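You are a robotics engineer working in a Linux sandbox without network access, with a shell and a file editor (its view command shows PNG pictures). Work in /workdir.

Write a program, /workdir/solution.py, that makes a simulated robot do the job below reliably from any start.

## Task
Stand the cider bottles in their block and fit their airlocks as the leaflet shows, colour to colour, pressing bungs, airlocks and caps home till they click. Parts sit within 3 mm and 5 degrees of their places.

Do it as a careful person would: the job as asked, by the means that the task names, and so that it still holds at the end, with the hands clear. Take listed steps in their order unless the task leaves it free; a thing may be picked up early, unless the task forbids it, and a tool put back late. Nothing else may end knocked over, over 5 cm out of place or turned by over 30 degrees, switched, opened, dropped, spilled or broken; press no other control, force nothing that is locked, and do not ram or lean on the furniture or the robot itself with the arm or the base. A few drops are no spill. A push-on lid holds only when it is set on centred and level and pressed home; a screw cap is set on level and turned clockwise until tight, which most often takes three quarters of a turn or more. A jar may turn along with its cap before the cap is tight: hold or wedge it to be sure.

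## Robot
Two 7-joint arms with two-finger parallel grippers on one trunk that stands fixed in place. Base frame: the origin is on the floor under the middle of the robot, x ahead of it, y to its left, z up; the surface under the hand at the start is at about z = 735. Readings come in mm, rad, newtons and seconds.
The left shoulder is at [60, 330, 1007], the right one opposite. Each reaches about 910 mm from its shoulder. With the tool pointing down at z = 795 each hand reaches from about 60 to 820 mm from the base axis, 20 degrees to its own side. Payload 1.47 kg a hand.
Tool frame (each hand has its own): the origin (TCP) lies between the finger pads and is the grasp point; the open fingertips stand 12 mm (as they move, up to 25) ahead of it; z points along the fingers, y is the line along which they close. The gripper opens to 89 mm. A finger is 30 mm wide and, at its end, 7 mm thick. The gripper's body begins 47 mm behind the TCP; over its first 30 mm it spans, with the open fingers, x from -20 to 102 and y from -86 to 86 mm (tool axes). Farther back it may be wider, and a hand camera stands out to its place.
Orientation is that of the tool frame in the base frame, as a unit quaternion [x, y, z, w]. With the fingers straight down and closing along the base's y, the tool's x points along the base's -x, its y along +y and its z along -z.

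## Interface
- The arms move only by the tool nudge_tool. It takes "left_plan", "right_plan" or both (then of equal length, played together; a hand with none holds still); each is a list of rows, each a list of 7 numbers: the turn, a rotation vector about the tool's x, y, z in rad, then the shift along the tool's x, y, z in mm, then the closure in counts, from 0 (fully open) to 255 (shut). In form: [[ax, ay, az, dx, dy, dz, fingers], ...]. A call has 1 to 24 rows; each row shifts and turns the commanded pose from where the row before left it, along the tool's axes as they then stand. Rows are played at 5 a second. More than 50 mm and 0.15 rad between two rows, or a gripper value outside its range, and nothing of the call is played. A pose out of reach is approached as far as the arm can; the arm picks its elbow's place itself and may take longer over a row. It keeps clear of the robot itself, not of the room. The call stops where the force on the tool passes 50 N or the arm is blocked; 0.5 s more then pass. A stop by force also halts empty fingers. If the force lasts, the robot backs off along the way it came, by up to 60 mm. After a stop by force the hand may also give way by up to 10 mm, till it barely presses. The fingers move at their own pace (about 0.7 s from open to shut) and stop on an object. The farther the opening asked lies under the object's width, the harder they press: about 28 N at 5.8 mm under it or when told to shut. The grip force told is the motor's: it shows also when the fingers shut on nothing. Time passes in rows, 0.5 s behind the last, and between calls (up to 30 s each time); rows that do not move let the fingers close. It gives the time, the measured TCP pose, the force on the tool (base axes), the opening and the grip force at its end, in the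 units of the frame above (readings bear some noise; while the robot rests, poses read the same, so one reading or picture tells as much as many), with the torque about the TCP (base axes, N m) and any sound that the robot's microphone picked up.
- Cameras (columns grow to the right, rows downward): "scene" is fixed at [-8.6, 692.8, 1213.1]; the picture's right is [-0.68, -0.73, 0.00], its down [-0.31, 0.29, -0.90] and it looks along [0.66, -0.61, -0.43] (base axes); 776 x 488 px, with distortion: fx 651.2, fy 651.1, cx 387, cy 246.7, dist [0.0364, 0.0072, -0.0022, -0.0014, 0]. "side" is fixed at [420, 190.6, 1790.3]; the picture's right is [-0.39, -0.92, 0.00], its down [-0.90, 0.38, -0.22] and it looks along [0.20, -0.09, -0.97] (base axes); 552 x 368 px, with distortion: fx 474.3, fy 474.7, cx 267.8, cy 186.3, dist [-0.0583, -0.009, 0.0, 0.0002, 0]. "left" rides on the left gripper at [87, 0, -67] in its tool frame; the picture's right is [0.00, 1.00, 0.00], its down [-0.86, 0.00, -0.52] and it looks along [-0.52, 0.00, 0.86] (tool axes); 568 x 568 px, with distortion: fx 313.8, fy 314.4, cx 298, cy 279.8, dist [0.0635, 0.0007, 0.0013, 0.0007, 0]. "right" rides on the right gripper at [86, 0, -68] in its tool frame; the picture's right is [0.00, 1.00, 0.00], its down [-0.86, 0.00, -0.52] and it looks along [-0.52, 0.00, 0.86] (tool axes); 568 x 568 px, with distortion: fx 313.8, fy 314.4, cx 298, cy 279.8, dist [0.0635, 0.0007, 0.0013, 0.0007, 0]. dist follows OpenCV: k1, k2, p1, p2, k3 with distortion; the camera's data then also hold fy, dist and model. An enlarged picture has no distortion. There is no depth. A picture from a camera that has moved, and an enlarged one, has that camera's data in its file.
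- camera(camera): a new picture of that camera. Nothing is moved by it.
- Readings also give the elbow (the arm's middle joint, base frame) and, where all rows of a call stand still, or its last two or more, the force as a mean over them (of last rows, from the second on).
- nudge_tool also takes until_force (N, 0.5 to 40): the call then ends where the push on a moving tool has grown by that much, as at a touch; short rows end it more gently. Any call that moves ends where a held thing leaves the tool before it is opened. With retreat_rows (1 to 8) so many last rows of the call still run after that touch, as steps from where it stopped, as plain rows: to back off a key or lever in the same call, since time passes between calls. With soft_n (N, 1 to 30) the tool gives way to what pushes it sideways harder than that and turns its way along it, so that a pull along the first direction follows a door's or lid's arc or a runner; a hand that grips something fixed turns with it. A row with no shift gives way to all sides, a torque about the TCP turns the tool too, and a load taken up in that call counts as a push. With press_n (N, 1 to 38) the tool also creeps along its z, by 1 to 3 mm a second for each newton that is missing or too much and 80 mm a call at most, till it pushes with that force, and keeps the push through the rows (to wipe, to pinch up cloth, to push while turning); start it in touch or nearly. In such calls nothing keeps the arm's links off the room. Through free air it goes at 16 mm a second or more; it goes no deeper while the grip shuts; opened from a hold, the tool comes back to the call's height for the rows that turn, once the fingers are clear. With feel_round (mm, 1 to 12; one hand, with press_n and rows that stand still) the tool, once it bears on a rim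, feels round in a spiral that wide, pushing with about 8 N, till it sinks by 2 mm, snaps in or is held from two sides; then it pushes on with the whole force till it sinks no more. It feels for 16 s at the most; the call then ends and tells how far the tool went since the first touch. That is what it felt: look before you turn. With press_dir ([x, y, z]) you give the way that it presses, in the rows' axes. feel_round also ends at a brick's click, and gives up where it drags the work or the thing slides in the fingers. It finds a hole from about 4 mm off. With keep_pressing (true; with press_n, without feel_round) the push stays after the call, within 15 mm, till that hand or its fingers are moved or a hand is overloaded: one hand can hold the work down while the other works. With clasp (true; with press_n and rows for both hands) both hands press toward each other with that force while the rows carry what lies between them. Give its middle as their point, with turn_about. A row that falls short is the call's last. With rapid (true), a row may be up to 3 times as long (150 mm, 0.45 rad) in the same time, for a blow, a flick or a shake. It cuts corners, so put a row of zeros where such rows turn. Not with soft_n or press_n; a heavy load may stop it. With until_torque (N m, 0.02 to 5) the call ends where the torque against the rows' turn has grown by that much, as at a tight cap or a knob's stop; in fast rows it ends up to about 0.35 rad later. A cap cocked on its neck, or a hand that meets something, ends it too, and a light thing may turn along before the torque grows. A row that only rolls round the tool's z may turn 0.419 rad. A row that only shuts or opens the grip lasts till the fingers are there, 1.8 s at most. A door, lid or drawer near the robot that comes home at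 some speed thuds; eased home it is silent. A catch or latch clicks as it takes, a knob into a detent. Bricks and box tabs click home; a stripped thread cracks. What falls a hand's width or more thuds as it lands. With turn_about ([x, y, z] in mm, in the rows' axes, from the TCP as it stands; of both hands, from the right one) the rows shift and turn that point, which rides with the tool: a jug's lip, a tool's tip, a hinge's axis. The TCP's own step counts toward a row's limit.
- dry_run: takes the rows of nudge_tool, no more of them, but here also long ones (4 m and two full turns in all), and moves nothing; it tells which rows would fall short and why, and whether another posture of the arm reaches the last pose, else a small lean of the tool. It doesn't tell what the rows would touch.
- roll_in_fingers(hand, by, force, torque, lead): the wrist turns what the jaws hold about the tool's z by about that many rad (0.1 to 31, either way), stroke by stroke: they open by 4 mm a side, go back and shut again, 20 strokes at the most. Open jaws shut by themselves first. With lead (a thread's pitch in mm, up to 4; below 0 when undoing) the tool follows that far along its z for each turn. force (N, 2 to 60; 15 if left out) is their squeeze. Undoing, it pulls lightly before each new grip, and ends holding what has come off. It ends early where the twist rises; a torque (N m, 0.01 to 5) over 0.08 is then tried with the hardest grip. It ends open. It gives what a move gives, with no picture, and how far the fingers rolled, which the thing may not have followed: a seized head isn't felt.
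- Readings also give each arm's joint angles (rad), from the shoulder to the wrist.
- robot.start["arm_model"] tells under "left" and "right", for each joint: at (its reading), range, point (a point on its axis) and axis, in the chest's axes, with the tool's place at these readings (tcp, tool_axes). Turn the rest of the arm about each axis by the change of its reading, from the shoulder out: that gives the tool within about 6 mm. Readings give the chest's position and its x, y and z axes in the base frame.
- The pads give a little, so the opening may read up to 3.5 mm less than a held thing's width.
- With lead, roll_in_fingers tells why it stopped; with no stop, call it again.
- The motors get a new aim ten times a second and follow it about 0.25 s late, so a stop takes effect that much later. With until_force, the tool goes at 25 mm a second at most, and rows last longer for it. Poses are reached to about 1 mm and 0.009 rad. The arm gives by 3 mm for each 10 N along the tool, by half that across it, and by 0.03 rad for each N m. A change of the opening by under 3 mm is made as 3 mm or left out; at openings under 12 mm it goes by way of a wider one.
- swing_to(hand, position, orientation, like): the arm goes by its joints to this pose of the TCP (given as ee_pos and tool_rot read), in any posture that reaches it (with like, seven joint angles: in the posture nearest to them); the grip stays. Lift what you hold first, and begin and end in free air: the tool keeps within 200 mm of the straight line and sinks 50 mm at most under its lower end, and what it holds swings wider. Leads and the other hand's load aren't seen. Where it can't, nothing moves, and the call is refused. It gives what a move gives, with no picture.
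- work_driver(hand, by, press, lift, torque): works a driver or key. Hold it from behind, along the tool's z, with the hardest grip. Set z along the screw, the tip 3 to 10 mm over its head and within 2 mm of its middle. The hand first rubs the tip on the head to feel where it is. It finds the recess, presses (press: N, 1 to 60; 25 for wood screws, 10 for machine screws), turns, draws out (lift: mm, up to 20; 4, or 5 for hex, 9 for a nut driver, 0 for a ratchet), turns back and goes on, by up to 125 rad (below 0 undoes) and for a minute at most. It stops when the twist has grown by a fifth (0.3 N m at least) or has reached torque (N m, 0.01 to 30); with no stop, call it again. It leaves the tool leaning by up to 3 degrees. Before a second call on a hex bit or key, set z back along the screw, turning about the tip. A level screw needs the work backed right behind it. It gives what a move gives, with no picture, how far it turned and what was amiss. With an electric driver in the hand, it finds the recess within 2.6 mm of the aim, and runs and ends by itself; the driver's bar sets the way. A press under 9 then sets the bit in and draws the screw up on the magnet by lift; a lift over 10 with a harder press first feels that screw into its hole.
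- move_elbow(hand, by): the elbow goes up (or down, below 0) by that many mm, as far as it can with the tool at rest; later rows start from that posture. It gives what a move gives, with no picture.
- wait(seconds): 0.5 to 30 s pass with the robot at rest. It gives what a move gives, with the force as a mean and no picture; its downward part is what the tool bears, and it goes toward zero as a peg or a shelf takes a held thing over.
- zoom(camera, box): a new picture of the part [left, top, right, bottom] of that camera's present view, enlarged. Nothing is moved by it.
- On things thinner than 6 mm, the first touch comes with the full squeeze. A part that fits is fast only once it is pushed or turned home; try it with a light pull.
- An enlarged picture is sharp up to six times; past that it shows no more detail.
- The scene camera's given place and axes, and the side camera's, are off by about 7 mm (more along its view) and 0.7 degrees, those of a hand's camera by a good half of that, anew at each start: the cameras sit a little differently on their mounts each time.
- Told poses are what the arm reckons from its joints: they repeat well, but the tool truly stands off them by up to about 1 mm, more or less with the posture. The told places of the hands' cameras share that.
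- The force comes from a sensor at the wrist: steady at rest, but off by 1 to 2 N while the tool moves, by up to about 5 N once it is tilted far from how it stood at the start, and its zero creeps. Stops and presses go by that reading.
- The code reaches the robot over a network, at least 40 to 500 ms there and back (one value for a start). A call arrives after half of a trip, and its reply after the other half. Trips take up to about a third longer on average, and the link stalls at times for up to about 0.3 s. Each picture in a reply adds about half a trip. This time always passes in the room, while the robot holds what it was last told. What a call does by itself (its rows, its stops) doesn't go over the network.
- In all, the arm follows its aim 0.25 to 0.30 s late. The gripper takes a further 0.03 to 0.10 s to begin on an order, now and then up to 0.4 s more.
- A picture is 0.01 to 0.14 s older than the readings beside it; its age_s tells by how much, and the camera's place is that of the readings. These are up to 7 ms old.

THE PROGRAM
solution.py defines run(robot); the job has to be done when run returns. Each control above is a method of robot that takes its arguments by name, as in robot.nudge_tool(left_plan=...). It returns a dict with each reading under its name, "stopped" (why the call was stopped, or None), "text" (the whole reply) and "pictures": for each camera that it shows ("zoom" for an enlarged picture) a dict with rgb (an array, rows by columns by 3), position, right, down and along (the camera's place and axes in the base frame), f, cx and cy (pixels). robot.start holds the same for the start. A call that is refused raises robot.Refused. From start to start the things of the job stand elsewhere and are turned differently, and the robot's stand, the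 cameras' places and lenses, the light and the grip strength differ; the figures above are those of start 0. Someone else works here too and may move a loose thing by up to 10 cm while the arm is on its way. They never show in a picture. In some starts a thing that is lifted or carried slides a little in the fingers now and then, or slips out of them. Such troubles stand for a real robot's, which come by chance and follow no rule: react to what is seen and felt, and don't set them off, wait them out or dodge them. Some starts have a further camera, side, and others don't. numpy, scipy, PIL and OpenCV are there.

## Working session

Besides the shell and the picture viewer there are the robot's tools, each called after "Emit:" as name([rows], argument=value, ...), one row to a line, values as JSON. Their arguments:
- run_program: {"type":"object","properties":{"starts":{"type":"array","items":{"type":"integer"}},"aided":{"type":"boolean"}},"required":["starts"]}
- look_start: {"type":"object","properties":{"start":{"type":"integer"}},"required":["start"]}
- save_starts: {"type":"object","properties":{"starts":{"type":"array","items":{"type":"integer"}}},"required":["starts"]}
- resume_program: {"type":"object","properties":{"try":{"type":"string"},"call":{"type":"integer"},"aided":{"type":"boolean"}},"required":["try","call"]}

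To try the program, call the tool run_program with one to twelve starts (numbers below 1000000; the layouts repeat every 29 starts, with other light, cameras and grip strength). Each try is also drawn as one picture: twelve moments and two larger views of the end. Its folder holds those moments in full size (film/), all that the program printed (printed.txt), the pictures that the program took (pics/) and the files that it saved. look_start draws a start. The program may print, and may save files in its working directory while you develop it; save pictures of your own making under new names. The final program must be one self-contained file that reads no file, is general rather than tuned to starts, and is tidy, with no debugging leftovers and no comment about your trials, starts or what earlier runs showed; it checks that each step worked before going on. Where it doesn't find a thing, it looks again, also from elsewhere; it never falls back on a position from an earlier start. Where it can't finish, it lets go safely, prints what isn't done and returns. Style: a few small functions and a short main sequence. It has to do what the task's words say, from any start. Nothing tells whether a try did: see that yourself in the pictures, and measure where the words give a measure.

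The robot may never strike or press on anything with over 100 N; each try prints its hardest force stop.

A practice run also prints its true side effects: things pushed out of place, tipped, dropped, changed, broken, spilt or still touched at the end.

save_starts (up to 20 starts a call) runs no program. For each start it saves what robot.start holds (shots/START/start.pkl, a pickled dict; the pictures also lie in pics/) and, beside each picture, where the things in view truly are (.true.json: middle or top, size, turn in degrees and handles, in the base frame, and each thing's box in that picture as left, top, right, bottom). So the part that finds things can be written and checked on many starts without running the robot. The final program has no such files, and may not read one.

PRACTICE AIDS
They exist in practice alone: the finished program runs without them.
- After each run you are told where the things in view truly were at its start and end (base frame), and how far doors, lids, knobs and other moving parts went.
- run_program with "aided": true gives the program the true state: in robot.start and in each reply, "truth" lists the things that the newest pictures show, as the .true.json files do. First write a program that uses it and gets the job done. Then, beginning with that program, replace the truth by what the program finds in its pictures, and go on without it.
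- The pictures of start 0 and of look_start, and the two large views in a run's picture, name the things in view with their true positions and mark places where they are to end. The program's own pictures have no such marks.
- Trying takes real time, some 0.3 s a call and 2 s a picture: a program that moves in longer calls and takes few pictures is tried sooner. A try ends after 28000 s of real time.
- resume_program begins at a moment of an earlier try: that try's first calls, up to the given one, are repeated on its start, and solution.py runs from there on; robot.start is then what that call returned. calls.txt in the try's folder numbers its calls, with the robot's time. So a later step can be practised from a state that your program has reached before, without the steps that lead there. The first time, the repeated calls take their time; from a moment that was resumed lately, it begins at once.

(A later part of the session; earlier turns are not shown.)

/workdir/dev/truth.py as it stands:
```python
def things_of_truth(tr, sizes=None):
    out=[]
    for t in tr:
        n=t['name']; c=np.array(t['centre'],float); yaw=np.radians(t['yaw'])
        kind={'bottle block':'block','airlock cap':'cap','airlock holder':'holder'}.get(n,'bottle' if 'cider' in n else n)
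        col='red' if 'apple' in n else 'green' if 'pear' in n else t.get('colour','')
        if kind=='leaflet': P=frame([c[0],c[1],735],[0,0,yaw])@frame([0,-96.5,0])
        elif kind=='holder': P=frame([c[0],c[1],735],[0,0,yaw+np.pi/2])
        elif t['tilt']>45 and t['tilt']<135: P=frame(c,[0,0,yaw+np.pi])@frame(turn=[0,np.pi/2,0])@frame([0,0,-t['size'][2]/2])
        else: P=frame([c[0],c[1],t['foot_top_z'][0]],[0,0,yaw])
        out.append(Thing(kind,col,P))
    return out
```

```bash
cd /workdir; cat src/c_world.py src/d_arm.py
```

```text
# ---------------------------------------------------------------- finding things

# The tilts at which a thing can rest.
RESTS = {'holder': (0,), 'bottle': (0, 90), 'airlock': (90, 0, 180), 'cap': (0, 90), 'bung': (0, 68, 90, 180),
         'float': (0, 90)}
# Up to this x the floor may show before the table's edge.
WOODEN_FLOOR = 320


def painted(view, thing):
    """The materials that the thing would show in a window of the view, and that window."""
    pieces = list(view.silhouettes(thing.shape, thing.pose))
    pixels = np.vstack([outline for _, outline, _ in pieces])
    low, high = np.clip([pixels.min(0) - 6, pixels.max(0) + 7], 0, view.size).astype(int)
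    canvas = np.zeros((high - low)[::-1], np.uint8)
    if canvas.size:
        for material, outline, _ in reversed(pieces):
            fill(canvas, outline - low, LABELS[material])
    return canvas, (slice(low[1], high[1]), slice(low[0], high[0]))


def agreement(thing, views):
    """From -1 to 1: how well the views' materials fill the thing's picture and end at its border."""
    gains, areas = 0.0, 1e-6
    for view in views:
        if (thing.middle - view.eye) @ view.pose[:3, 2] < 60:
            continue
        canvas, window = painted(view, thing)
        if canvas.any():
            labels = view.labels[window]
            telling = (canvas > 0) & (canvas != ANY) & (labels < DARK)
            grown = cv2.dilate(np.where(canvas == ANY, 0, canvas), np.ones((9, 9), np.uint8))
            spill = (cv2.dilate(canvas, np.ones((3, 3), np.uint8)) == 0) & (grown > 0) & (labels == grown)
            miss = np.where(labels == TABLE_TOP, 1, 0.5)[telling & (labels != canvas)].sum()
            weight = view.scale(thing.middle) ** 2
            gains += weight * (np.sum(telling & (labels == canvas)) - miss - np.sum(spill))
            areas += weight * (0.7 * np.sum(telling) + 0.3 * np.sum((canvas > 0) & (canvas != ANY)))
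    return gains / areas * min(areas / 250, 1)


def is_shown(thing, views):
    """Whether all of the thing lies within one of the views."""
    return any(view.holds(view.project(apply(thing.pose, thing.points)), 8).all() for view in views)


def explain(thing, views):
    """Marks the thing's pixels as accounted for."""
    for view in views:
        if thing.kind == 'leaflet':
            view.hide(thing.shape, thing.pose, 2)
            continue
        canvas, window = painted(view, thing)
        if canvas.any() and (thing.middle - view.eye) @ view.pose[:3, 2] > 60:
            labels = view.labels[window]
            for material, _ in thing.shape:
                index = LABELS[material]
                near = cv2.dilate((canvas == index).astype(np.uint8), np.ones((5, 5), np.uint8)) > 0
                labels[near & ((labels == index) | (thing.kind not in BOXES) & (labels != TABLE_TOP))
                       & (labels != HIDDEN)] = ANY


def patches(view, material):
    """Rays to the middles of a material's patches."""
    mask = cv2.morphologyEx((view.labels == LABELS[material]).astype(np.uint8), cv2.MORPH_OPEN,
                            np.ones((3, 3), np.uint8))
    _, _, stats, middles = cv2.connectedComponentsWithStats(mask)
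    areas = stats[1:, cv2.CC_STAT_AREA]
    return view.ray(middles[1:][(areas > 24) & (areas < 20000)])


def clues(views, material):
    """Points over the table where a material's patches meet, the best attested first."""
    rays = [(view.eye, ray) for view in views for ray in patches(view, material) if ray[2] < -0.2]
    points = [eye + ray * (TABLE + 16 - eye[2]) / ray[2] for eye, ray in rays]
    for (eye, ray), (other_eye, other_ray) in itertools.combinations(rays, 2):
        if ray @ other_ray < 0.985 and eye is not other_eye:
            lengths = np.linalg.lstsq(np.column_stack([ray, -other_ray]), other_eye - eye, rcond=None)[0]
            ends = np.array([eye + lengths[0] * ray, other_eye + lengths[1] * other_ray])
            if norm(ends[0] - ends[1]) < 8:
                points.append(ends.mean(0))
    low, high = (WOODEN_FLOOR if material == 'wood' else 240, -560, TABLE), (1000, 760, 830)
    points = np.array([point for point in points if np.all((point > low) & (point < high))])
    found = []
    while len(points) and len(found) < 24:
        close = norm(points[:, None] - points, axis=2) < 9
        group = close[np.argmax(close.sum(1))]
        found.append(points[group].mean(0))
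        points = points[~group]
    return found


def support_height(point, things):
    """The top of whatever lies under the point."""
    boxes = [thing for thing in things if thing.kind in ('block', 'holder')]
    return max([TABLE] + [TABLE + thing.height for thing in boxes
                          if thing.distance(np.append(point[:2], TABLE + 10)) < 0])


def lowered(thing, pose, height):
    return shifted(pose, (height - apply(pose, thing.points)[:, 2].min()) * UP)


def guesses(thing, views, known):
    """Poses in which the thing would rest at a patch of its material."""
    material = thing.colour or thing.shape[0][0]
    mark = np.vstack([points for made_of, points in thing.shape if made_of == material])
    mark = np.array([0, 0, 26 if thing.kind == 'airlock' else mark[:, 2].mean()])
    for clue in clues(views, material):
        for tilt in RESTS[thing.kind]:
            turns = circle(24)[:12] if thing.kind == 'holder' else circle(12 if tilt % 180 else 1)
            for turn in turns:
                pose = frame(clue, (0, 0, turn)) @ frame(turn=(0, np.radians(tilt), 0)) @ frame(-mark)
                rested = lowered(thing, pose, TABLE)
                yield rested if pose[2, 3] < rested[2, 3] + 12 else lowered(thing, pose, support_height(clue, known))


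def block_guesses(views):
    for red, green in itertools.product(clues(views, 'red'), clues(views, 'green')):
        if abs(norm(green - red) - 112) < 12 and abs(red[2] + green[2] - 2 * TABLE - 92) < 24:
            yield frame((*(red + green)[:2] / 2, TABLE), (0, 0, heading(green - red))) @ frame((0, 40.5, 0))


def table_play(thing, rise=0):
    """How far a resting thing may be shifted and turned from where it is thought to be."""
    turn = 0.06 if thing.kind in BOXES else 0 if abs(thing.pose[2, 2]) > 0.99 else 0.2
    tilt = turn if thing.kind == 'bung' else 0
    return 5, 5, rise + 10 * tilt, tilt, tilt, turn


def settled(thing, views):
    """The thing's pose fitted to the views: as it rests, or freely where that matches clearly better."""
    views = [view for view in views if view.holds(view.project(thing.middle))]
    if not views:
        return thing.pose
    pose, share = refine(thing, views, table_play(thing))
    if thing.kind not in BOXES + CUPS:
        loose, loose_share = refine(thing.at(pose), views, (3, 3, 4, 0.1, 0.1, 0.1), (6, 3, 1.5))
        heights, rest_heights = apply(loose, thing.points)[:, 2], apply(pose, thing.points)[:, 2]
        if np.abs(heights - rest_heights).max() > 3.5 and heights.min() > TABLE - 2 and loose_share > share + 0.06:
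            return loose
    return pose


def find(kind, colour, views, known):
    """The thing of this kind that the views show best, apart from the known ones, or None."""
    wanted = Thing(kind, colour)
    poses = block_guesses(views) if kind == 'block' else guesses(wanted, views, known)
    rated = [(agreement(thing, views), thing) for thing in map(wanted.at, poses)
             if all(other.distance(thing.middle) > 0 for other in known)]
    fitted = [thing.at(settled(thing, views))
              for merit, thing in sorted(rated, key=first, reverse=True)[:4] if merit > 0]
    merit, best = max(((agreement(thing, views), thing) for thing in fitted), key=first, default=(0, None))
    return best if merit > 0.3 else None


def find_leaflet(views):
    """The leaflet, by the front edge of the large patch of table that it hides in every view."""
    grid = np.dstack([*np.meshgrid(np.arange(680, 1080, 4.0), np.arange(-520, 760, 4.0)), np.full((320, 100), TABLE)])
    labels = np.array([view.labels_at(view.project(grid)) for view in views])
    hidden = (labels != TABLE_TOP).all(0) & (labels == PALE).any(0)
    hidden = cv2.morphologyEx(hidden.astype(np.uint8), cv2.MORPH_CLOSE, np.ones((3, 3), np.uint8))
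    hidden = cv2.morphologyEx(hidden, cv2.MORPH_OPEN, np.ones((3, 3), np.uint8))
    outlines = cv2.findContours(hidden, cv2.RETR_EXTERNAL, cv2.CHAIN_APPROX_SIMPLE)[0]
    if not outlines:
        return None
    hull = cv2.approxPolyDP(cv2.convexHull(max(outlines, key=cv2.contourArea)), 2.5, True)[:, 0]
    corners = grid[hull[:, 1], hull[:, 0]]
    sides = np.roll(corners, -1, 0) - corners
    front = np.argmin(sides[:, 1])
    if sides[front, 1] > -200:
        return None
    return Thing('leaflet', '', frame(corners[front] + sides[front] / 2, (0, 0, heading(sides[front]))))
# ---------------------------------------------------------------- the arms

LINK = 62


def hand_balls(width):
    """Balls (x, y, z, radius) in the tool frame that fill the hand at this opening."""
    tip, side = fingertip(width), width / 2
    half = [(x, side + 3.2, tip - back, 3.2) for x in np.linspace(-13, 13, 5) for back in (3.2, 12, 22, 32)]
    half += [(x, side + 7.5, tip - back, 6) for x in (-3, 3) for back in (16, 26)]
    half += [(x, side + out, tip - back, 10) for x in (-6, 6) for out, back in ((10, 46), (24, 60))]
    half += [(0, 0.35 * width + 46, -0.3 * width - 39, 14), (0, 22, -77, 31), (0, 15, -110, 39)]
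    middle = [(91, 0, -77, 21), (63, 0, -98, 15), (-40, 0, -90, 24), (0, 0, -150, 43), (0, 0, -200, 52),
              (0, 0, -247, 58)]
    return np.vstack([half, np.array(half) * [1, -1, 1, 1], middle])


def carried(poses, balls):
    """The balls as each of these poses places them."""
    centres = balls[:, :3] @ np.swapaxes(poses[..., :3, :3], -1, -2) + poses[..., None, :3, 3]
    return np.concatenate([centres, np.broadcast_to(balls[:, 3:], (*centres.shape[:-1], 1))], -1)


def tool_pose(position, azimuth, tilt):
    """The fingers point down but for a tilt toward the azimuth; the camera is on that side."""
    return frame(position, (0, 0, azimuth)) @ frame(turn=(0, -tilt, 0)) @ frame(turn=(np.pi, 0, 0))


class Chain:
    """An arm's kinematics, for many postures at once."""

    def __init__(self, model, chest, side):
        self.side = side
        self.at = np.array(model['at'])
        self.limits = np.array(model['range']).T + [[0.12], [-0.12]]
        self.limits[0, 3] = 0.6
        self.points, self.axes = apply(chest, model['point']), unit(np.array(model['axis'])) @ chest[:3, :3].T
        self.tool = chest @ framed(model['tcp'], model['tool_axes'])

    def forward(self, joints):
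        """The tool's poses, and the joints' points and axes."""
        poses, points, axes = np.tile(np.eye(4), (len(joints), 1, 1)), [], []
        for point, axis, angles in zip(self.points, self.axes, (joints - self.at).T):
            points.append(poses[:, :3, :3] @ point + poses[:, :3, 3])
            axes.append(poses[:, :3, :3] @ axis)
            poses[:, :3, :3] = poses[:, :3, :3] @ Rotation.from_rotvec(np.outer(angles, axis)).as_matrix()
            poses[:, :3, 3] = points[-1] - poses[:, :3, :3] @ point
        return poses @ self.tool, np.stack(points, 1), np.stack(axes, 1)

    def approach(self, targets, joints, rounds=12):
        """Postures near these that reach the targets, and whether each does."""
        for _ in range(rounds):
            poses, points, axes = self.forward(joints)
            turns = Rotation.from_matrix(targets[:, :3, :3] @ np.swapaxes(poses[:, :3, :3], 1, 2))
            errors = np.hstack([(targets - poses)[:, :3, 3] / 300, turns.as_rotvec()])
            slopes = np.concatenate([np.cross(axes, poses[:, None, :3, 3] - points) / 300, axes], 2)
            damping = 1e-3 + 0.3 * np.sum(errors ** 2, 1)
            square = np.swapaxes(slopes, 1, 2) @ slopes + damping[:, None, None] * np.eye(6)
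            steps = (slopes @ np.linalg.solve(square, errors[..., None]))[..., 0]
            joints = joints + steps / np.maximum(1, np.abs(steps).max(1, keepdims=True) / 0.5)
            joints = np.clip(joints, *self.limits)
        return joints, norm(errors, axis=1) < 2e-3

    def solve(self, targets):
        """Postures with the elbow up that reach the targets, and whether each does."""
        wrists = targets[:, :3, 3] - 247 * targets[:, :3, 2] - self.points[0]
        joints = np.tile([0, 0.1, 0, 1.9, 0, 1.1, 0], (len(targets), 1))
        joints[:, 0] = -self.side * np.arctan2(wrists[:, 1], wrists[:, 0])
        poses, _, axes = self.forward(joints)
        twists = np.sum(np.cross(poses[:, :3, 1], targets[:, :3, 1]) * axes[:, 6], 1)
        joints[:, 6] = np.arctan2(twists, np.sum(poses[:, :3, 1] * targets[:, :3, 1], 1))
        return self.approach(targets, joints, 22)

    def within_reach(self, targets):
        """The targets, drawn in level toward the shoulder where the wrist would be too far out."""
        wrists = targets[:, :3, 3] - 247 * targets[:, :3, 2] - self.points[0]
        allowed = np.sqrt(np.maximum(615 ** 2 - wrists[:, 2] ** 2, 300 ** 2))
        excess = np.maximum(np.hypot(*wrists[:, :2].T) - allowed, 0)
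        targets = targets.copy()
        targets[:, :2, 3] -= unit(wrists[:, :2]) * excess[:, None]
        return targets

    def strain(self, joints):
        """A cost that grows as a posture nears its limits or a stretched elbow."""
        spare = np.minimum(joints - self.limits[0], self.limits[1] - joints)
        return np.sum(np.maximum(0, 1 - spare / 0.4) ** 2, 1) + 0.15 * np.sum(joints[:, [2, 4]] ** 2, 1)

    def link_balls(self, joints):
        _, points, _ = self.forward(joints)
        centres = [points[:, a] + share * (points[:, b] - points[:, a])
                   for a, b, shares in ((1, 3, (0.4, 0.7)), (3, 4, (0, 0.25, 0.5, 0.75, 1))) for share in shares]
        return np.dstack([np.stack(centres, 1), np.full((len(joints), len(centres)), LINK)])


class Arm:
    """One arm: its readings, the pose last asked of it, what it holds and its plain moves."""

    def __init__(self, robot, name, readings):
        self.robot, self.name, self.readings = robot, name, readings
        self.side = 1 if name == 'left' else -1
        chest = framed(readings['chest position'], readings['chest axes'])
        self.chain = Chain(readings['arm_model'][name], chest, self.side)
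        self.aim, self.closure, self.trail = self.pose, 0, [self.joints]
        self.load, self.grasp, self.other = None, None, None
        self.camera, self.shunned = Camera(self), []

    def read(self, key):
        return np.array(self.readings[f'{self.name}_{key}'], float)

    @property
    def pose(self):
        return frame(self.read('ee_pos'), Rotation.from_quat(self.read('tool_rot')).as_rotvec())

    @property
    def joints(self):
        return self.read('joint angles')

    @property
    def width(self):
        return float(self.read('gripper_width'))

    @property
    def load_pose(self):
        return self.pose @ inv(self.grasp)

    def call(self, control, **arguments):
        try:
            reply = control(**arguments)
        except self.robot.Refused as refusal:
            raise Trouble(f'the {self.name} arm refused: {refusal}') from None
        self.readings.update(reply)
        return reply

    def swing(self, pose, joints):
        """Goes to the pose by the joints or, where that is refused, along the same curve by the tool."""
        try:
            reply = self.call(self.robot.swing_to, hand=self.name, position=pose[:3, 3].tolist(), like=joints.tolist(),
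                              orientation=Rotation.from_matrix(pose[:3, :3]).as_quat().tolist())
            arrived = not reply['stopped']
        except Trouble:
            curve = self.chain.forward(np.linspace(self.joints, joints, 4)[1:-1])[0]
            arrived = all(self.slide(stop) for stop in (*curve, pose))
        self.aim = pose if arrived else self.pose
        if not arrived:
            raise Trouble(f'the {self.name} arm was stopped on its way')

    def play(self, rows, **options):
        plan = [[*map(float, row), self.closure] for row in rows]
        return self.call(self.robot.nudge_tool, **{f'{self.name}_plan': plan}, **options)

    def slide(self, target, step=15, **options):
        """Goes straight to the target; tells whether it got there."""
        change = inv(self.aim) @ target
        turn, shift = turn_of(change), change[:3, 3]
        count = min(int(max(norm(shift) / step, norm(turn) / 0.08)) + 1, 24)
        rows = [[*turn / count, *shift / count @ frame(turn=turn * row / count)[:3, :3]] for row in range(count)]
        stopped = self.play(rows, **options)['stopped']
        arrived = not stopped and norm((self.pose - target)[:3, 3]) < 4
        self.aim = target if arrived else self.pose
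        return arrived

    def open_to(self, width):
        self.closure = int(np.clip(round((88.8 - width) / 0.351), 0, 255))
        self.play([np.zeros(6)])

    def balls(self, joints, poses=None):
        """Balls that cover the arm, the hand and its load in each of these postures."""
        poses = self.chain.forward(joints)[0] if poses is None else poses
        balls = [carried(poses, hand_balls(self.width)), self.chain.link_balls(joints)]
        if self.load:
            balls.append(carried(poses @ inv(self.grasp), self.load.balls()))
        return np.concatenate(balls, 1)
```

```bash
cd /workdir; cat src/e_plan.py src/f_look.py
```

```text
# ---------------------------------------------------------------- clearances and routes

WALL, COLUMNS = -600, 140


def gap(things, balls):
    """The least distance from each set of balls to the things, as far as they are near."""
    gaps, centres = np.full(balls.shape[:-1], 70.0), np.moveaxis(balls[..., :3], -1, 0).copy()
    for thing in things:
        corners = apply(thing.pose, thing.points)
        near = np.all([np.maximum(values - high, low - values) < balls[..., 3] + 70
                       for values, low, high in zip(centres, corners.min(0), corners.max(0))], 0)
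        gaps[near] = np.minimum(gaps[near], thing.distance(balls[near, :3]) - balls[near, 3])
    return gaps.min(-1)


def table_gap(balls):
    return (balls[..., 2] - balls[..., 3]).min(-1) - TABLE


def room_gap(balls, other):
    """The least distance from each set of balls to the side wall, the arms' columns and the other arm."""
    balls = balls[:, balls[0, :, 3] > 15]
    others = other.balls(other.joints[None])[0]
    others = others[others[:, 3] > 15]
    apart = norm(balls[..., None, :3] - others[:, :3], axis=-1) - others[:, 3] - 15
    behind = np.where(balls[..., 3] < LINK, balls[..., 0] - COLUMNS, 999)
    return (np.min([apart.min(-1), balls[..., 1] - WALL, behind], 0) - balls[..., 3]).min(-1)


def subdivided(stops, step):
    """The postures with more between them, so that no joint turns by more than a step."""
    legs = [np.linspace(a, b, int(np.abs(b - a).max() / step) + 2)[1:]
            for a, b in zip(stops, stops[1:]) if np.abs(b - a).max() > 0.01]
    return np.vstack([stops[:1], *legs] if legs else stops[[0, -1]])


def route_cost(arm, stops, things):
    path = subdivided(stops, 0.05)
    poses = arm.chain.forward(path)[0]
    balls = arm.balls(path, poses)
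    clear = np.min([gap(things, balls), table_gap(balls), room_gap(balls, arm.other) + 15], 0)
    from_ends = norm(poses[:, None, :3, 3] - poses[[0, -1], :3, 3], axis=2)
    needed = np.min(clear[[0, -1]] - 3 + 0.15 * from_ends, 1)
    if np.any(clear < np.minimum(needed, 12)):
        return np.inf
    cost = 0.05 * len(path) + 0.2 * len(subdivided(stops, 1.2)) + 0.1 * np.max(np.minimum(needed, 45) - clear)
    if arm.load and arm.load.kind == 'bottle':
        lean = np.arccos(np.clip(poses[:, 2, :3] @ arm.grasp[2, :3], -1, 1))
        cost += 20 * max(lean.max() - 0.1, 0)
    return cost


def raised(arm, stops, level):
    """Postures like these with the tool at least this high; a held bottle stays upright."""
    targets = arm.chain.forward(stops)[0]
    targets[:, 2, 3] = np.maximum(targets[:, 2, 3], level)
    if arm.load and arm.load.kind == 'bottle':
        axes = targets[:, :3, :3] @ arm.grasp[2, :3]
        targets[:, :3, :3] = Rotation.from_rotvec(np.cross(axes, UP)).as_matrix() @ targets[:, :3, :3]
    return arm.chain.approach(arm.chain.within_reach(targets), stops)[0]


def ways_out(arm, posture, things):
    """The three roomiest and least stretched postures that can be reached straight from this one."""
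    pose = arm.chain.forward(posture[None])[0][0]
    steps = np.random.default_rng(0).uniform((-150, -180, -10, -0.5), (80, 180, 110, 0.5), (200, 4))
    targets = np.array([pose @ BACK] + [frame(pose[:3, 3] + step[:3], step[3] * UP) @ frame(-pose[:3, 3]) @ pose
                                        for step in steps])
    stops, reached = arm.chain.approach(targets, np.tile(posture, (len(targets), 1)))
    stops = np.vstack([stops[reached], *arm.trail[-3:]])
    balls = arm.balls(stops)
    merits = np.minimum(gap(things, balls), table_gap(balls)) + 20 * stops[:, 3]
    free = (stop for stop in stops[np.argsort(-merits)] if route_cost(arm, np.array([posture, stop]), things) < np.inf)
    return [*itertools.islice(free, 3), posture][:3]


def routes(arm, ends, things):
    """Sets of ways between two postures, each ever higher: first directly, then by ways out at both ends."""
    def over(inner):
        return [np.vstack([ends[0], inner[0], raised(arm, np.linspace(*inner, count), level), inner[1], ends[1]])
                for count in (2, 4, 7) for level in (940, 1000, 1060, 1120, 1190)]

    yield [ends] + over(ends)
    exits = [ways_out(arm, end, things) for end in ends]
    yield over([ends[0], exits[1][0]]) + over([exits[0][0], ends[1]])
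    for inner in itertools.product(*exits):
        yield over(inner)


def travel(arm, target, things, near=None):
    """Brings the tool to the target by a clear route, in a posture like near."""
    (goal,), (reached,) = (arm.chain.solve(target[None]) if near is None else
                           arm.chain.approach(target[None], near[None]))
    things = [thing for thing in things if thing is not arm.load]
    for ways in routes(arm, np.array([arm.joints, goal]), things) if reached else ():
        cost, stops = min(((route_cost(arm, stops, things), stops) for stops in ways), key=first)
        if cost < np.inf:
            arm.trail = stops = subdivided(stops, 1.2)[1:]
            for stop, pose in zip(stops, [*arm.chain.forward(stops)[0][:-1], target]):
                arm.swing(pose, stop)
            return
    raise Trouble(f'the {arm.name} arm has no clear way')


def park(arm, things):
    home = tool_pose((300, 430 * arm.side, 1170), 0, 0)
    if norm((arm.aim - home)[:3, 3]) > 5:
        travel(arm, home, things)


# ---------------------------------------------------------------- grasps

# How a part is pinched: its width there, how far behind the fingertips, at what height on it and how far from the
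# pads' middle. The usual value comes first.
Pinch = namedtuple('Pinch', 'width insets heights offsets')
PINCH = {'bottle': Pinch(27, (7,), (138,), (0,)),
         'bung': Pinch(28, (5,), (23, 21), (0, -11, 11)),
         'airlock': Pinch(35, (5.5, 1.5), (55,), (0,)),
         'float': Pinch(22, (4,), (29, 31, 17), (0, -11, 11)),
         'cap': Pinch(42, (4.6,), (7.2, 4), (0, -11, 11))}
SLACKS = (10, 7, 4)
# The tilts at which a part may be put down, each with the tilt to which it then sinks.
PUT_TILTS = {'bottle': {0: 0}, 'bung': {0: 0, 90: 90, 105: 90, 180: 180}, 'airlock': {90: 90, 180: 180},
             'float': {0: 0, 90: 90, 180: 180}, 'cap': {0: 0, 90: 90, 180: 180}}
BACK = frame((0, 0, -60))
LIFT = 55 * UP


def grasps_of(kind):
    """Tool poses in a part's frame, tilted about the closing line, and their costs.

    A part whose ends look alike is only taken so that the camera sees one of them on the way.
    Seen end-on, a part's tilt in the hand is hard to tell.
    """
    width, insets, heights, offsets = PINCH[kind]
    tilts = [tilt for tilt in wrap(circle(24)) if kind not in CUPS or abs(np.cos(tilt - 0.54)) > 0.42]
    grasps, costs = [], []
    for inset, height, tilt, offset in itertools.product(insets, heights, tilts, offsets):
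        grasps.append(tool_pose(height * UP, 0, tilt) @ frame((offset, 0, inset - fingertip(width))))
        costs.append(insets[0] - inset + 0.5 * sum([height != heights[0], offset != 0, abs(np.cos(tilt - 0.8)) > 0.94]))
    return np.array(grasps), np.array(costs)


def spins_of(pose):
    """Turns about the part's axis to try: all round, or, where it lies, near a level closing line."""
    if abs(pose[2, 2]) > 0.7:
        return np.array([yawed(angle) for angle in circle(24)])
    level = heading(pose[2, :2])
    return np.array([yawed(level + half + roll) for half in (0, np.pi) for roll in np.linspace(-0.7, 0.7, 15)])


def opening_at(tool, part, things):
    """As wide an opening for the part as there is room for at this tool pose."""
    for width in PINCH[part.kind].width + np.array(SLACKS):
        balls = carried(tool, hand_balls(width))
        if table_gap(balls) > 1 and gap([thing for thing in things if thing is not part], balls) > 0.5:
            break
    return width


def reach_costs(arm, kind, tools, things, supports):
    """How awkward each tool pose at a part is, with the ways back and up (infinite if barred); the postures."""
    costs, postures = np.full(len(tools), np.inf), np.zeros((len(tools), 7))
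    shut, hand, wide = (hand_balls(PINCH[kind].width + slack) for slack in (0, min(SLACKS), max(SLACKS)))
    hand[hand[:, 3] > 8, 3] += 4
    free = np.flatnonzero(tools[:, 2, 2] < 0.55)
    free = free[table_gap(carried(tools[free], np.vstack([shut, hand]))) > 0.8]
    free = free[gap(supports, carried(tools[free], shut)) > 0.8]
    clear = gap(things, carried(tools[free], hand))
    free, clear = free[clear > -1], clear[clear > -1]
    if len(free):
        postures[free], reached = arm.chain.solve(tools[free])
        free, clear = free[reached], clear[reached]
    if len(free):
        here, joints = tools[free], postures[free]
        cost = 2 * (1 + here[:, 2, 2]) + arm.chain.strain(joints) + (table_gap(carried(here, wide)) < 1)
        for there in (here @ BACK, shifted(here, LIFT)):
            nearby, reached = arm.chain.approach(there, joints, 6)
            reached &= room_gap(arm.balls(nearby, there), arm.other) > 10
            clear = np.min([clear] + [gap(things, carried(poses, hand)) for poses in (there, (here + there) / 2)], 0)
            cost += np.where(reached, np.sum((nearby - joints) ** 2, 1) + arm.chain.strain(nearby) / 2, np.inf)
        for failed in arm.shunned:
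            change = inv(failed) @ here
            cost += 2 * ((norm(change[:, :3, 3], axis=1) < 30) & (norm(turn_of(change), axis=1) < 0.5))
        costs[free] = np.where(clear > -1, cost + 10 / np.maximum(clear + 2, 1), np.inf)
    return costs, postures


@dataclass
class Move:
    """An arm's grasp, tool pose and posture at a part; spot is where to put the part if not at its goal."""
    cost: float
    arm: Arm = None
    grasp: np.ndarray = None
    tool: np.ndarray = None
    joints: np.ndarray = None
    spot: np.ndarray = None


def cheapest(moves):
    return min(moves, key=lambda move: move.cost, default=Move(np.inf))


class Reaches:
    """An arm's tool poses at a part in this pose, for each grasp and each spin, with their costs and postures."""

    def __init__(self, arm, part, pose, things, supports=(), grasps=None):
        self.arm, self.part = arm, part
        self.grasps, extra = grasps_of(part.kind) if grasps is None else (grasps, np.zeros(len(grasps)))
        self.tools = pose @ spins_of(pose) @ self.grasps[:, None]
        things = [thing for thing in things if thing is not part and thing not in supports]
        costs, postures = reach_costs(arm, part.kind, self.tools.reshape(-1, 4, 4), things, supports)
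        self.costs = costs.reshape(self.tools.shape[:2]) + extra[:, None]
        self.postures = postures.reshape(*self.costs.shape, 7)

    def best(self, extra=0):
        costs = self.costs + extra
        index = np.unravel_index(np.argmin(costs), costs.shape)
        return Move(costs[index], self.arm, self.grasps[index[0]], self.tools[index], self.postures[index])

    def best_toward(self, goal, things, supports=()):
        """The best move that also serves for setting the part at the goal."""
        usable = np.isfinite(self.costs).any(1)
        extra = np.full(self.costs.shape, np.inf)
        if usable.any():
            places = Reaches(self.arm, self.part, goal, things, supports, self.grasps[usable])
            extra[usable] = places.costs.min(1, keepdims=True)
        return self.best(extra)


def direct_move(arms, part, start, goal, things, supports=()):
    """The best way for one arm to take the part at start and, if there is a goal, to set it there."""
    picks = [Reaches(arm, part, start, things) for arm in arms]
    return cheapest(reach.best() if goal is None else reach.best_toward(goal, things, supports) for reach in picks)


def free_spots(part, things):
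    """Places on the table between the arms, the roomiest first."""
    spots = np.array([(x, y, TABLE + 20) for x in range(380, 641, 20) for y in range(-300, 301, 20)], float)
    room = np.min([thing.distance(spots) - (25 if thing.kind in ('bottle', 'block') else 0)
                   for thing in things if thing is not part], 0)
    merit = np.minimum(room, 85) - 0.1 * np.hypot(spots[:, 0] - 470, spots[:, 1])
    for _ in range(4):
        spot = spots[np.argmax(merit)]
        merit[norm(spots - spot, axis=1) < 110] = -np.inf
        yield np.array([*spot[:2], TABLE])


def put_poses(part, spot):
    """Poses in which the part may be put down at the spot."""
    return [lowered(part, frame(spot, (0, 0, angle)) @ frame(turn=(0, np.radians(tilt), 0))
                    @ frame(-part.height / 2 * UP), TABLE)
            for tilt in PUT_TILTS[part.kind] for angle in circle(4 if tilt % 180 else 1)]


def at_rest(part, pose):
    """The pose in which the part ends when it is let go on the table in this one."""
    tilts, tilt = PUT_TILTS[part.kind], np.degrees(angle_between(pose[:3, 2], UP))
    fall = np.radians(tilt - tilts[min(tilts, key=lambda put: abs(put - tilt))])
    pivot = min(apply(pose, part.points), key=lambda point: point[2])
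    return lowered(part, frame(pivot, fall * unit(np.cross(pose[:3, 2], UP) + 1e-9)) @ frame(-pivot) @ pose, TABLE)


def relay_move(arms, part, goal, things, supports=(), coming=()):
    """The best way to put the part down where it can be taken to the goal from, also with the coming things."""
    best, later = Move(np.inf), [*things, *coming]
    picks = [Reaches(arm, part, part.pose, things) for arm in arms]
    for spot in free_spots(part, later):
        for pose in put_poses(part, spot):
            move = cheapest(reach.best_toward(pose, things) for reach in picks)
            move.spot = pose
            if move.cost + 0.5 < best.cost:
                move.cost += direct_move(arms, part, at_rest(part, pose), goal, later, supports).cost
                best = cheapest([best, move])
        if best.cost < 8:
            break
    return best


def plan_move(arms, part, goal, things, supports):
    """The next move of the part: straight to its goal or, if that is awkward, to a better spot."""
    move = direct_move(arms, part, part.pose, goal, things, supports)
    if move.cost > (3 if part.kind != 'airlock' and part.pose[2, 2] > 0.9 else 5):
        move = cheapest([move, relay_move(arms, part, goal, things, supports)])
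    if move.cost == np.inf:
        move = relay_move(arms, part, None, things)
    if move.cost == np.inf:
        raise Trouble(f'no hand can get at the {part}')
    return move
# ---------------------------------------------------------------- the hands' cameras

class Camera:
    """A hand's camera: its place on the tool, its colours and how it sits askew on its mount."""

    def __init__(self, arm):
        self.arm, self.tint, self.correction, self.fingers = arm, None, np.eye(4), []
        self.lens = View(arm.readings['pictures'][arm.name], (0, 0), np.eye(4))
        self.mount = inv(arm.pose) @ self.lens.told

    def shoot(self, point=None, radius=0):
        """A whole view, or an enlarged one of this much round the point."""
        robot, name = self.arm.robot, self.arm.name
        if point is None:
            picture = self.arm.call(robot.camera, camera=name)['pictures'][name]
        else:
            self.lens.pose = self.arm.pose @ self.mount @ self.correction
            half = np.clip(radius / self.lens.scale(point), 48, self.lens.size.min() / 2 - 2)
            middle = np.clip(self.lens.project(point), half, self.lens.size - 1 - half)
            window = [int(edge) for edge in (*(middle - half), *(middle + half))]
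            picture = self.arm.call(robot.zoom, camera=name, box=window)['pictures']['zoom']
        self.tint = self.tint or table_tint(picture['rgb'])
        return View(picture, self.tint, self.correction)

    def look(self, point=None, radius=0):
        """Such a view with the hand's own pixels hidden."""
        view = self.shoot(point, radius)
        view.hide(hand_shape(self.arm.width), self.arm.pose, 3)
        return view

    def see_fingers(self):
        """Finds the camera's true place on the tool from the open and the shut fingers."""
        for width, radius in ((89, 62), (0, 30)):
            self.arm.open_to(width)
            view = self.shoot(apply(self.arm.pose, (0, 0, 12)), radius)
            self.mount = inv(self.arm.pose) @ view.told
            self.fingers.append((view, finger_shape(self.arm.width), self.arm.pose))
        self.calibrate([], np.eye(4), (12, 5, 2, 1))

    def calibrate(self, sights, pose, reaches=(6, 3, 1.5, 1)):
        """Fits the correction to the fingers and to these sights of one thing that rests at about this pose."""
        everything = [(view, shape) for view, shape, _ in self.fingers] + sights

        def place(offsets):
            resting = pose @ frame(offsets[6:9], (0, 0, offsets[9]))
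            poses = [tool for _, _, tool in self.fingers] + [resting] * len(sights)
            change = inv(frame(offsets[:3], offsets[3:6]))
            return [view.pose @ change @ inv(view.pose) @ seen for (view, _), seen in zip(everything, poses)]

        offsets, _ = align(everything, place, (4, 4, 4, 0.007, 0.007, 0.007, 3, 3, 0.7, 0.02), reaches)
        self.correction = self.correction @ frame(offsets[:3], offsets[3:6])
        for view, _ in everything:
            view.pose = view.told @ self.correction


# Places of the left tool, with azimuth and tilt in degrees; the right one's are mirrored.
LOOKOUTS = ((480, 360, 1110, 0, 31), (600, 330, 1080, -50, 10), (620, 100, 1080, 0, 10), (420, 60, 1110, 0, 38))
MORE_LOOKOUTS = ((380, 200, 1060, 0, 15), (600, 420, 1060, 40, 30), (700, 240, 1090, -20, 30), (660, 0, 1080, -60, 25))


def tour(arm, lookouts, things):
    """The arm's views from the lookouts that it can reach; the first tour also calibrates its camera."""
    camera, views = arm.camera, []
    fresh = not camera.fingers
    park(arm.other, things)
    for x, y, z, azimuth, tilt in lookouts:
        try:
            travel(arm, tool_pose((x, y * arm.side, z), *np.radians([azimuth * arm.side, tilt])), things)
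        except Trouble:
            continue
        if not camera.fingers:
            camera.see_fingers()
        if arm.width > 2:
            arm.open_to(0)
        views.append(camera.look())
    block = fresh and find('block', '', views, [])
    if block:
        camera.calibrate([(view, block.shape) for view in views], block.pose)
    return views


# The share of its outline that a close look has to show of a thing.
LEAST_SHARE = {'block': 0.3, 'bottle': 0.27, 'bung': 0.38, 'airlock': 0.33, 'float': 0.4, 'cap': 0.35}


def sight_lines(eye, points):
    """Points along the lines from the eye to just short of these points."""
    return (eye + np.linspace(0.15, 0.9, 30)[:, None, None] * (points - eye)).swapaxes(0, 1)


def locate(arm, thing, things, spread, point=None, radius=None):
    """Corrects the thing's pose by a close look at it, or at this point of it; returns the view."""
    point = thing.middle if point is None else point
    view = arm.camera.look(point, radius or norm(np.ptp(thing.points, axis=0)) / 2 + 15)
    if arm.load:
        arm.load.pose = arm.load_pose
    points = apply(thing.pose, thing.points[::7])
    for other in things:
        lines = sight_lines(view.eye, points[other.distance(points) > 2])
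        if other is not thing and np.any(other.distance(lines) < 0):
            view.hide(other.shape, other.pose, 8)
    pose, share = refine(thing, [view], spread)
    if share < 1.5 * LEAST_SHARE[thing.kind]:
        starts = [thing.at(shifted(thing.pose, offset)) for offset in lathe((0, 2.2 * spread[0]))[::5]]
        pose, share = max([(pose, share)] + [refine(start, [view], spread) for start in starts], key=lambda fit: fit[1])
    if share < LEAST_SHARE[thing.kind]:
        raise Trouble(f'the {thing} is not where it was expected')
    thing.pose = pose
    return view


def is_turned_over(part, view):
    """Whether the end of the part that faces the camera is open where it should be closed, or the reverse."""
    lower_end = (view.eye - part.middle) @ part.pose[:3, 2] < 0
    opened = part.at(part.pose) if lower_end else part.turned_over()
    opened.pose, _ = refine(opened, [view], (1, 1, 1, 0, 0, 0), (2, 1), shape=part.shape[-2:-1])
    _, share = refine(opened, [view], (0.1, 0.1, 0.1, 0, 0, 0), (1,), shape=part.shape[-1:])
    return (share > 0.33) != lower_end


def inspect(arm, part, things):
    """Corrects a loose part's pose by a close look; tells whether it is the way round that it was thought."""
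    axis = part.pose[:3, 2].copy()
    try:
        view = locate(arm, part, things, table_play(part, 1))
    except Trouble:
        if part.kind not in CUPS:
            raise
        part.pose = part.turned_over().pose
        view = locate(arm, part, things, table_play(part, 1))
    if part.kind in CUPS and is_turned_over(part, view):
        part.pose = part.turned_over().pose
    return axis @ part.pose[:3, 2] > 0


def check_grip(arm):
    """Checks that the hand holds its load, and sees how the load sits between the fingers."""
    part, width = arm.load, PINCH[arm.load.kind].width
    if not (0.6 if part.kind == 'bung' else 0.8) * width < arm.width < width + 4:
        raise Trouble(f'the {part} is not properly in the hand')
    part.pose = arm.load_pose
    take = arm.camera.look if part.kind == 'bottle' else arm.camera.shoot
    view = take(part.middle, norm(np.ptp(part.points, axis=0)) / 2 + 8)
    shape = part.shape
    if part.kind == 'bung':
        across = unit(arm.grasp[:3, 1] * [1, 1, 0])
        squash = min(arm.width / width, 1) - 1
        shape = [(material, points + squash * np.outer(points @ across, across)) for material, points in shape]
    pinch = arm.pose @ frame((0, 0, fingertip(arm.width) - 8))
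    play, share = np.array([3, 0.6, 3, 0.015, 0.09, 0.015]), -1
    for shift, scale, reach in ((0, 1, 10), (0, 1, 3), (-3, 1, 3), (3, 1, 3), (0, 2.5, 24)):
        fit = refine(part.at(part.pose @ frame(shift * UP)), [view], scale * play, (reach, reach / 2.5 + 1, 2, 1),
                     pinch, shape)
        if fit[1] > share + 0.03 * scale:
            pose, share = fit
    if share < LEAST_SHARE[part.kind]:
        raise Trouble(f'the {part} cannot be made out in the hand')
    arm.grasp = inv(pose) @ arm.pose
```

```bash
cd /workdir; cat dev/lb1.py; cat dev/w.py; cat dev/hook.py; cat dev/lg.sh; ls runs | tail -5; ls runs/$(ls runs | tail -1) | head -20; ls dev
```

```text
exec(open('/workdir/dev/w.py').read())
A=np.radians(np.arange(0,360,.5)); H=np.arange(92,30,-.25)
out=[]
for col,name in (('red','apple'),('green','pear')):
    S=np.zeros((len(H),len(A),3)); N=np.zeros(len(A))+1e-6
    for f in sorted(glob.glob('/workdir/runs/02[14]_start*/*_loc_bottle.pkl')):
        r=rec(f,True)
        if r['t'].colour!=col: continue
        t=[t for t in r['truth'] if name in t['name']]
        if not t or t[0]['tilt']>1: continue
        v=r['view']; c=r['result'][:3,3]; a=A+np.radians(t[0]['yaw'])
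        n=np.c_[np.cos(a),np.sin(a),0*a]; P=c+29.4*n[None]+H[:,None,None]*UP
        px=v.project(P); d=unit(v.eye-P[len(H)//2]); w=np.sum(d*n,1)
        ok=(w>.3)&(v.labels_at(px)!=HIDDEN).all(0)
        S+=sample(v.rgb,px)*ok[:,None]; N+=ok
    out.append(np.clip(S/N[:,None]*1.3,0,255).astype(np.uint8)); print(N.min(),N.max())
im=np.vstack(out); im=cv2.resize(im,None,fx=2,fy=1.5)
for x in range(0,360,30): cv2.putText(im,str(x),(x*4,12),0,.45,(255,255,0)); cv2.line(im,(x*4,12),(x*4,24),(255,255,0))
for h in range(40,92,10): cv2.putText(im,str(h),(0,int((92-h)*6)+4),0,.45,(255,255,0))
Image.fromarray(im).save('/workdir/m.png')
import sys,pickle,glob,time,os
for m in sorted(glob.glob('/workdir/src/*.py')): exec(open(m).read())
exec(open('/workdir/dev/truth.py').read())
from PIL import Image
np.set_printoptions(precision=2,suppress=True,linewidth=220)
L=pickle.load(open('/workdir/dev/layouts.pkl','rb'))
def rec(f,mask=False):
    r=pickle.load(open(f,'rb')); p=dict(r['pic'],rgb=cv2.imdecode(r['png'],1)); v=View(p,r['tint'],np.eye(4)); v.pose=r['pose']; v.raw=p['rgb']
    if mask: v.labels[np.unpackbits(r['hidden']).reshape(v.labels.shape)>0]=HIDDEN
    r['view']=v; r['t']=Thing(*r['thing']); return r
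def overlay(v,items,k=1):
    im=cv2.resize(np.clip(v.rgb,0,255).astype(np.uint8),None,fx=k,fy=k)
    for shape,pose in items:
        o=Outline(v,shape,pose,1.0)
        good=(o.strengths*(np.abs(o.offsets)<.3+.6*o.grain)).max(1) if len(o.points) else []
        for p,g in zip(o.pixels,good): cv2.circle(im,tuple(np.round(((p+.5)*k-.5)*16).astype(int)),20,(0,255,255) if g>.4 else (255,0,255),-1,cv2.LINE_AA,4)
    return im
def montage(ims,cols,size=420,name='m.png'):
    ims=[cv2.resize(i,(size,size),interpolation=cv2.INTER_AREA) for i in ims]; ims+=[ims[0]*0]*(-len(ims)%cols)
    Image.fromarray(np.vstack([np.hstack(ims[i:i+cols]) for i in range(0,len(ims),cols)])).save(name)
def survey(f):
    out=[]
    for d in pickle.load(open(f,'rb')):
        v=View.__new__(View); v.__dict__.update(d,rgb=cv2.imdecode(d['rgb'],1).astype(np.float32),labels=cv2.imdecode(d['labels'],0)); out.append(v)
    return out
import time,pickle,traceback,builtins
np.set_printoptions(precision=1,suppress=True,linewidth=220)
LOG=open('log.txt','w'); ST={'n':0,'calls':0,'truth':[],'tr':[]}
def log(*a): LOG.write(f"[{ST['calls']}] "+' '.join(map(str,a))+'\n'); LOG.flush()
def print(*a): log('PRINT',*a); ST['tr'].append(' '.join(map(str,a)))
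def overlay(v,items):
    im=np.clip(v.rgb,0,255).astype(np.uint8); im[v.labels==HIDDEN,2]//=2
    for shape,pose in items:
        o=Outline(v,shape,pose,1.0)
        good=(o.strengths*(np.abs(o.offsets)<.4+.6*o.grain)).max(1) if len(o.points) else []
        for p,g in zip(o.pixels,good): cv2.circle(im,tuple(np.round(p*16).astype(int)),18,(0,255,255) if g>.4 else (255,0,255),-1,cv2.LINE_AA,4)
    return im
def tname(t): return {'bottle block':'block','airlock cap':'cap','airlock holder':'holder'}.get(t['name'],'bottle' if 'cider' in t['name'] else t['name'])
def vs_truth(th):
    c=[t for t in ST['truth'] if tname(t)==th.kind]
    if not c: return ''
    t=min(c,key=lambda t:norm(th.middle-t['centre']))
    return f"err{th.middle-t['centre']} tilt{np.degrees(np.arccos(np.clip(th.pose[2,2],-1,1))):.0f}/{t['tilt']:.0f}"
_call=Arm.call
def call(self,control,**k):
    ST['calls']+=1
    r=_call(self,control,**k)
    if r.get('truth'): ST['truth']=r['truth']
    if r.get('pictures'): ST['pic']=list(r['pictures'].values())[0]
    if r.get('heard') or r.get('stopped') or 'press_n' in k: log('   ',self.name[0],{a:b for a,b in k.items() if a in('press_n','until_force','feel_round')},'F',self.read('force'),'w',self.width,'z',self.pose[2,3],r.get('heard') or '',(r.get('stopped') or '')[:90])
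    return r
Arm.call=call
_slide=Arm.slide
def slide(self,target,*a,**k):
    ok=_slide(self,target,*a,**k)
    if not ok and not self.readings['stopped']: log('   SHORT',(self.pose-target)[:3,3],self.joints,self.readings['text'][-260:].replace('\n',' '))
    return ok
Arm.slide=slide
_refine=refine
def refine(thing,views,spread,reaches=(8,3,1.5),pivot=None,shape=None,**k):
    pose,share=_refine(thing,views,spread,reaches,pivot,shape,**k)
    if ST.get('tag'): ST['fits'].append((share,pose,thing.at(thing.pose),views[0],spread,reaches,pivot,shape))
    return pose,share
def note(tag,arm):
    if not ST['fits']: return
    _,_,thing,v,spread,reaches,pivot,shape=ST['fits'][0]
    share,pose=(max(ST['fits'],key=first) if tag=='loc' else min(ST['fits'],key=lambda f:norm(f[1]-arm.load_pose)) if tag=='grip' else ST['fits'][-1])[:2]
    new=thing.at(pose); d=new.middle-thing.middle; r=np.degrees(turn_of(pose@inv(thing.pose)))
    if pivot is not None: d,r=d@pivot[:3,:3],r@pivot[:3,:3]
    n=f"{ST['calls']:03d}_{tag}_{thing.kind}"
    if tag=='bore': log('   bore',thing,f'sh{share:.2f}'); return
    log('  ',tag,thing,'d',d,'r',r,f"sh{share:.2f} n{len(ST['fits'])} w{arm.width}",vs_truth(new))
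    cv2.imwrite(n+'.jpg',overlay(v,[(shape or thing.shape,pose)])[...,::-1])
    pickle.dump(dict(png=cv2.imencode('.png',ST['pic']['rgb'])[1],pic={a:b for a,b in ST['pic'].items() if a!='rgb'},pose=v.pose,hidden=np.packbits(v.labels==HIDDEN),thing=(thing.kind,thing.colour,thing.pose),spread=spread,reaches=reaches,pivot=pivot,shape=shape,result=pose,truth=ST['truth'],tint=arm.camera.tint,width=arm.width,tool=arm.pose),open(n+'.pkl','wb'))
def tagged(f,tag):
    def g(arm,*a,**k):
        ST['tag'],ST['fits']=tag,[]
        try: return f(arm,*a,**k)
        finally: ST['tag']=None; note(tag,arm)
    return g
_locate=locate; locate=tagged(locate,'loc'); check_grip=tagged(check_grip,'grip'); is_turned_over=tagged(is_turned_over,'bore')
_pick=pick
def pick(move,part,things):
    G=move.grasp
    log('== pick',part,part.middle,move.arm.name,f'cost {move.cost:.1f} phi {np.degrees(np.arctan2(-G[2,0],-G[2,2])):.0f}','relay' if move.spot is not None else '')
    return _pick(move,part,things)
_insert=insert
def insert(arm,colour,bench):
    ok=_insert(arm,colour,bench); log('   inserted',ok,arm.load,'rel seat',(arm.load_pose-bench.seat(arm.load.kind,colour))[:3,3],'w',arm.width,f"t {time.time()-ST['w0']:.0f}"); return ok
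_let_go=let_go
def let_go(arm,*a):
    log('   let_go',arm.load,'at',arm.load_pose[:3,3],f'tilt {np.degrees(np.arccos(np.clip(arm.load_pose[2,2],-1,1))):.1f}'); _let_go(arm,*a)
_tamp=tamp
def tamp(arms,part,things): log('== tamp',part); return _tamp(arms,part,things)
_read=Bench.read
def read(self,views):
    ST['n']+=1; raw=[v.copy() for v in views]; ok=_read(self,views)
    log('survey',len(views),bool(ok),'; '.join(f'{t} {t.middle.round()}' for t in self.things if t.kind!='clutter'))
    for a in self.arms: log('   cal',a.camera.correction[:3,3],np.degrees(turn_of(a.camera.correction))*10,'mount',a.camera.mount[:3,3])
    ims=[overlay(v,[(t.shape,t.pose) for t in self.things if t.kind not in('leaflet','clutter')]) for v in raw[-8:]]; ims+=[ims[0]*0]*(8-len(ims))
    cv2.imwrite(f"{ST['calls']:03d}_survey.jpg",np.vstack([np.hstack(ims[:4]),np.hstack(ims[4:])])[...,::-1])
    pickle.dump([dict(v.__dict__,rgb=cv2.imencode('.png',v.rgb.round().astype(np.uint8))[1],labels=cv2.imencode('.png',v.labels)[1]) for v in raw],open(f"{ST['calls']:03d}_survey.pkl",'wb'))
    return ok
Bench.read=read
MODEL={'left': {'at': [1.44531, -0.72396, -0.81524, 2.13209, -0.50213, 1.55718, -2.35969], 'range': [[-3.05433, 3.05433], [-2.02458, 2.05949], [-3.05433, 3.05433], [-0.05236, 3.15905], [-3.05433, 3.05433], [-1.65806, 3.10669], [-3.05433, 3.05433]], 'point': [[60.0, 330.0, 0.0], [60.0, 330.0, 0.0], [35.7, 522.6, 219.5], [77.0, 500.6, 243.3], [347.2, 285.3, 306.4], [347.2, 285.3, 306.4], [401.0, 231.7, 209.3]], 'axis': [[0.0, 0.0, -1.0], [0.9921, 0.1252, 0.0], [0.0829, -0.6572, -0.7492], [0.612, 0.6268, -0.4822], [-0.71, 0.7041, 0.0142], [0.7042, 0.71, -0.001], [0.0011, 0.0003, 1.0]], 'slides': [False, False, False, False, False, False, False], 'tcp': [400.8, 231.7, 59.5], 'tool_axes': [[-1.0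, -0.0006, 0.0011], [-0.0006, 1.0, -0.0003], [-0.0011, -0.0003, -1.0]]}, 'right': {'at': [0.79447, -0.24435, -0.12147, 2.03296, -0.03037, 1.35036, -2.45882], 'range': [[-3.05433, 3.05433], [-2.02458, 2.05949], [-3.05433, 3.05433], [-0.05236, 3.15905], [-3.05433, 3.05433], [-1.65806, 3.10669], [-3.05433, 3.05433]], 'point': [[60.0, -330.0, 0.0], [60.0, -330.0, 0.0], [10.3, -380.6, 284.3], [50.3, -349.0, 296.9], [324.1, -129.1, 298.0], [324.1, -129.1, 298.0], [383.2, -81.1, 201.0]], 'axis': [[0.0, 0.0, 1.0], [-0.7135, 0.7007, 0.0], [-0.1695, -0.1726, 0.9703], [-0.6259, 0.7794, 0.0293], [0.757, 0.6161, -0.2177], [-0.6313, 0.7756, -0.0003], [0.001, 0.0004, -1.0]], 'slides': [False, False, False, False, False, False, False], 'tcp': [383.3, -81.0, 51.2], 'tool_axes': [[-1.0, -0.0004, -0.001], [-0.0004, 1.0, 0.0004], [0.001, 0.0004, -1.0]]}}
_run=run
def run(robot):
    if 'left' not in robot.start.get('pictures',{}):
        robot.start.setdefault('arm_model',MODEL); robot.start['pictures']={h:robot.camera(camera=h)['pictures'][h] for h in('left','right')}
    t0=time.process_time(); w0=ST['w0']=time.time()
    try: _run(robot)
    except Exception: log(traceback.format_exc()); builtins.print('CRASH',traceback.format_exc()[-300:])
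    log('cpu',round(time.process_time()-t0),'wall',round(time.time()-w0))
    builtins.print('calls',ST['calls'],'|'.join(ST['tr'])[:400])
_is_stuck=is_stuck
def is_stuck(arm,f):
    r=_is_stuck(arm,f); log('   stuck?',r,f,arm.read('force')); return r
_line_up=line_up
def line_up(arm,*a):
    _line_up(arm,*a); log('   lined',arm.load,'F',arm.read('force'))
#!/bin/bash
# compact log view: lg.sh RUN FROM TO
awk -F'[][]' -v a=${2:-0} -v b=${3:-9999} '$2>=a && $2<=b' /workdir/runs/$1/log.txt | sed -e 's/stopped in row \([0-9]*\).*changed by.*/row\1/' -e 's/r \[-\?0\. \+-\?0\. \+-\?0\.\] //' -e 's/r \[ *-\?0\. \+-\?0\. \+-\?0\. *\] //' -e "s/{'until_force': 4}/uf4/" -e "s/{'press_n': \([0-9]*\)}/P\1/" -e 's/  */ /g' | cut -c1-${W:-170}
026_start1022
026_start1023
026_start1024
026_start1025
026_start1026
calls.txt
film
film.png
pics
printed.txt
solution.py
base.py
blk.npy
c_vision_old.py
cal.pkl
cal2.pkl
col.py
col2.py
col3.py
e1.py
e2.py
e3.py
ends.py
fake.py
final_v1.py
grid.py
hook.py
kin0.py
lay.py
layouts.pkl
lb1.py
leaflets.pkl
lf.py
lg.sh
mk.sh
mkd.sh
mkf.sh
mkr.sh
off.py
off2.py
off3.py
off4.py
off5.py
off6.py
off7.py
off8.py
off9.py
q1.py
q2.py
q3.py
q4.py
q5.py
score.py
shape.py
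shape2.py
shape3.py
src_bak1
src_bak2
src_bak3
t1.py
truth.py
v.py
v1.py
v2.py
v3.py
v4.py
v5.py
v6.py
vis0.py
w.py
w1.py
w10.py
w2.py
w3.py
w4.py
w5.py
w6.py
w7.py
w8.py
w9.py
x1.py
x2.py
x3.py
x4.py
x5.py
x6.py
x7.py
y1.py
y10.py
y2.py
y3.py
y4.py
y5.py
y6.py
y7.py
y8.py
y9.py
z1.py
z2.py
z3.py
z4.py
```

```bash
cd /workdir; ls pics | head -30; ls runs | head -20; ls runs/001_start0 runs/001_start0/pics 2>/dev/null | head -40; cat runs/026_start1015/printed.txt | head -60
```

```text
003_start0
004_start0
005_start0
006_start0
006_start13
006_start28
006_start3
007_start12
008_start17
009_start23
009_start9
010_start9
011_start23
012_start23
013_start0
014_start0
014_start5
015_start0
015_start14
015_start3
Trouble: the green airlock is not where it was expected.
```

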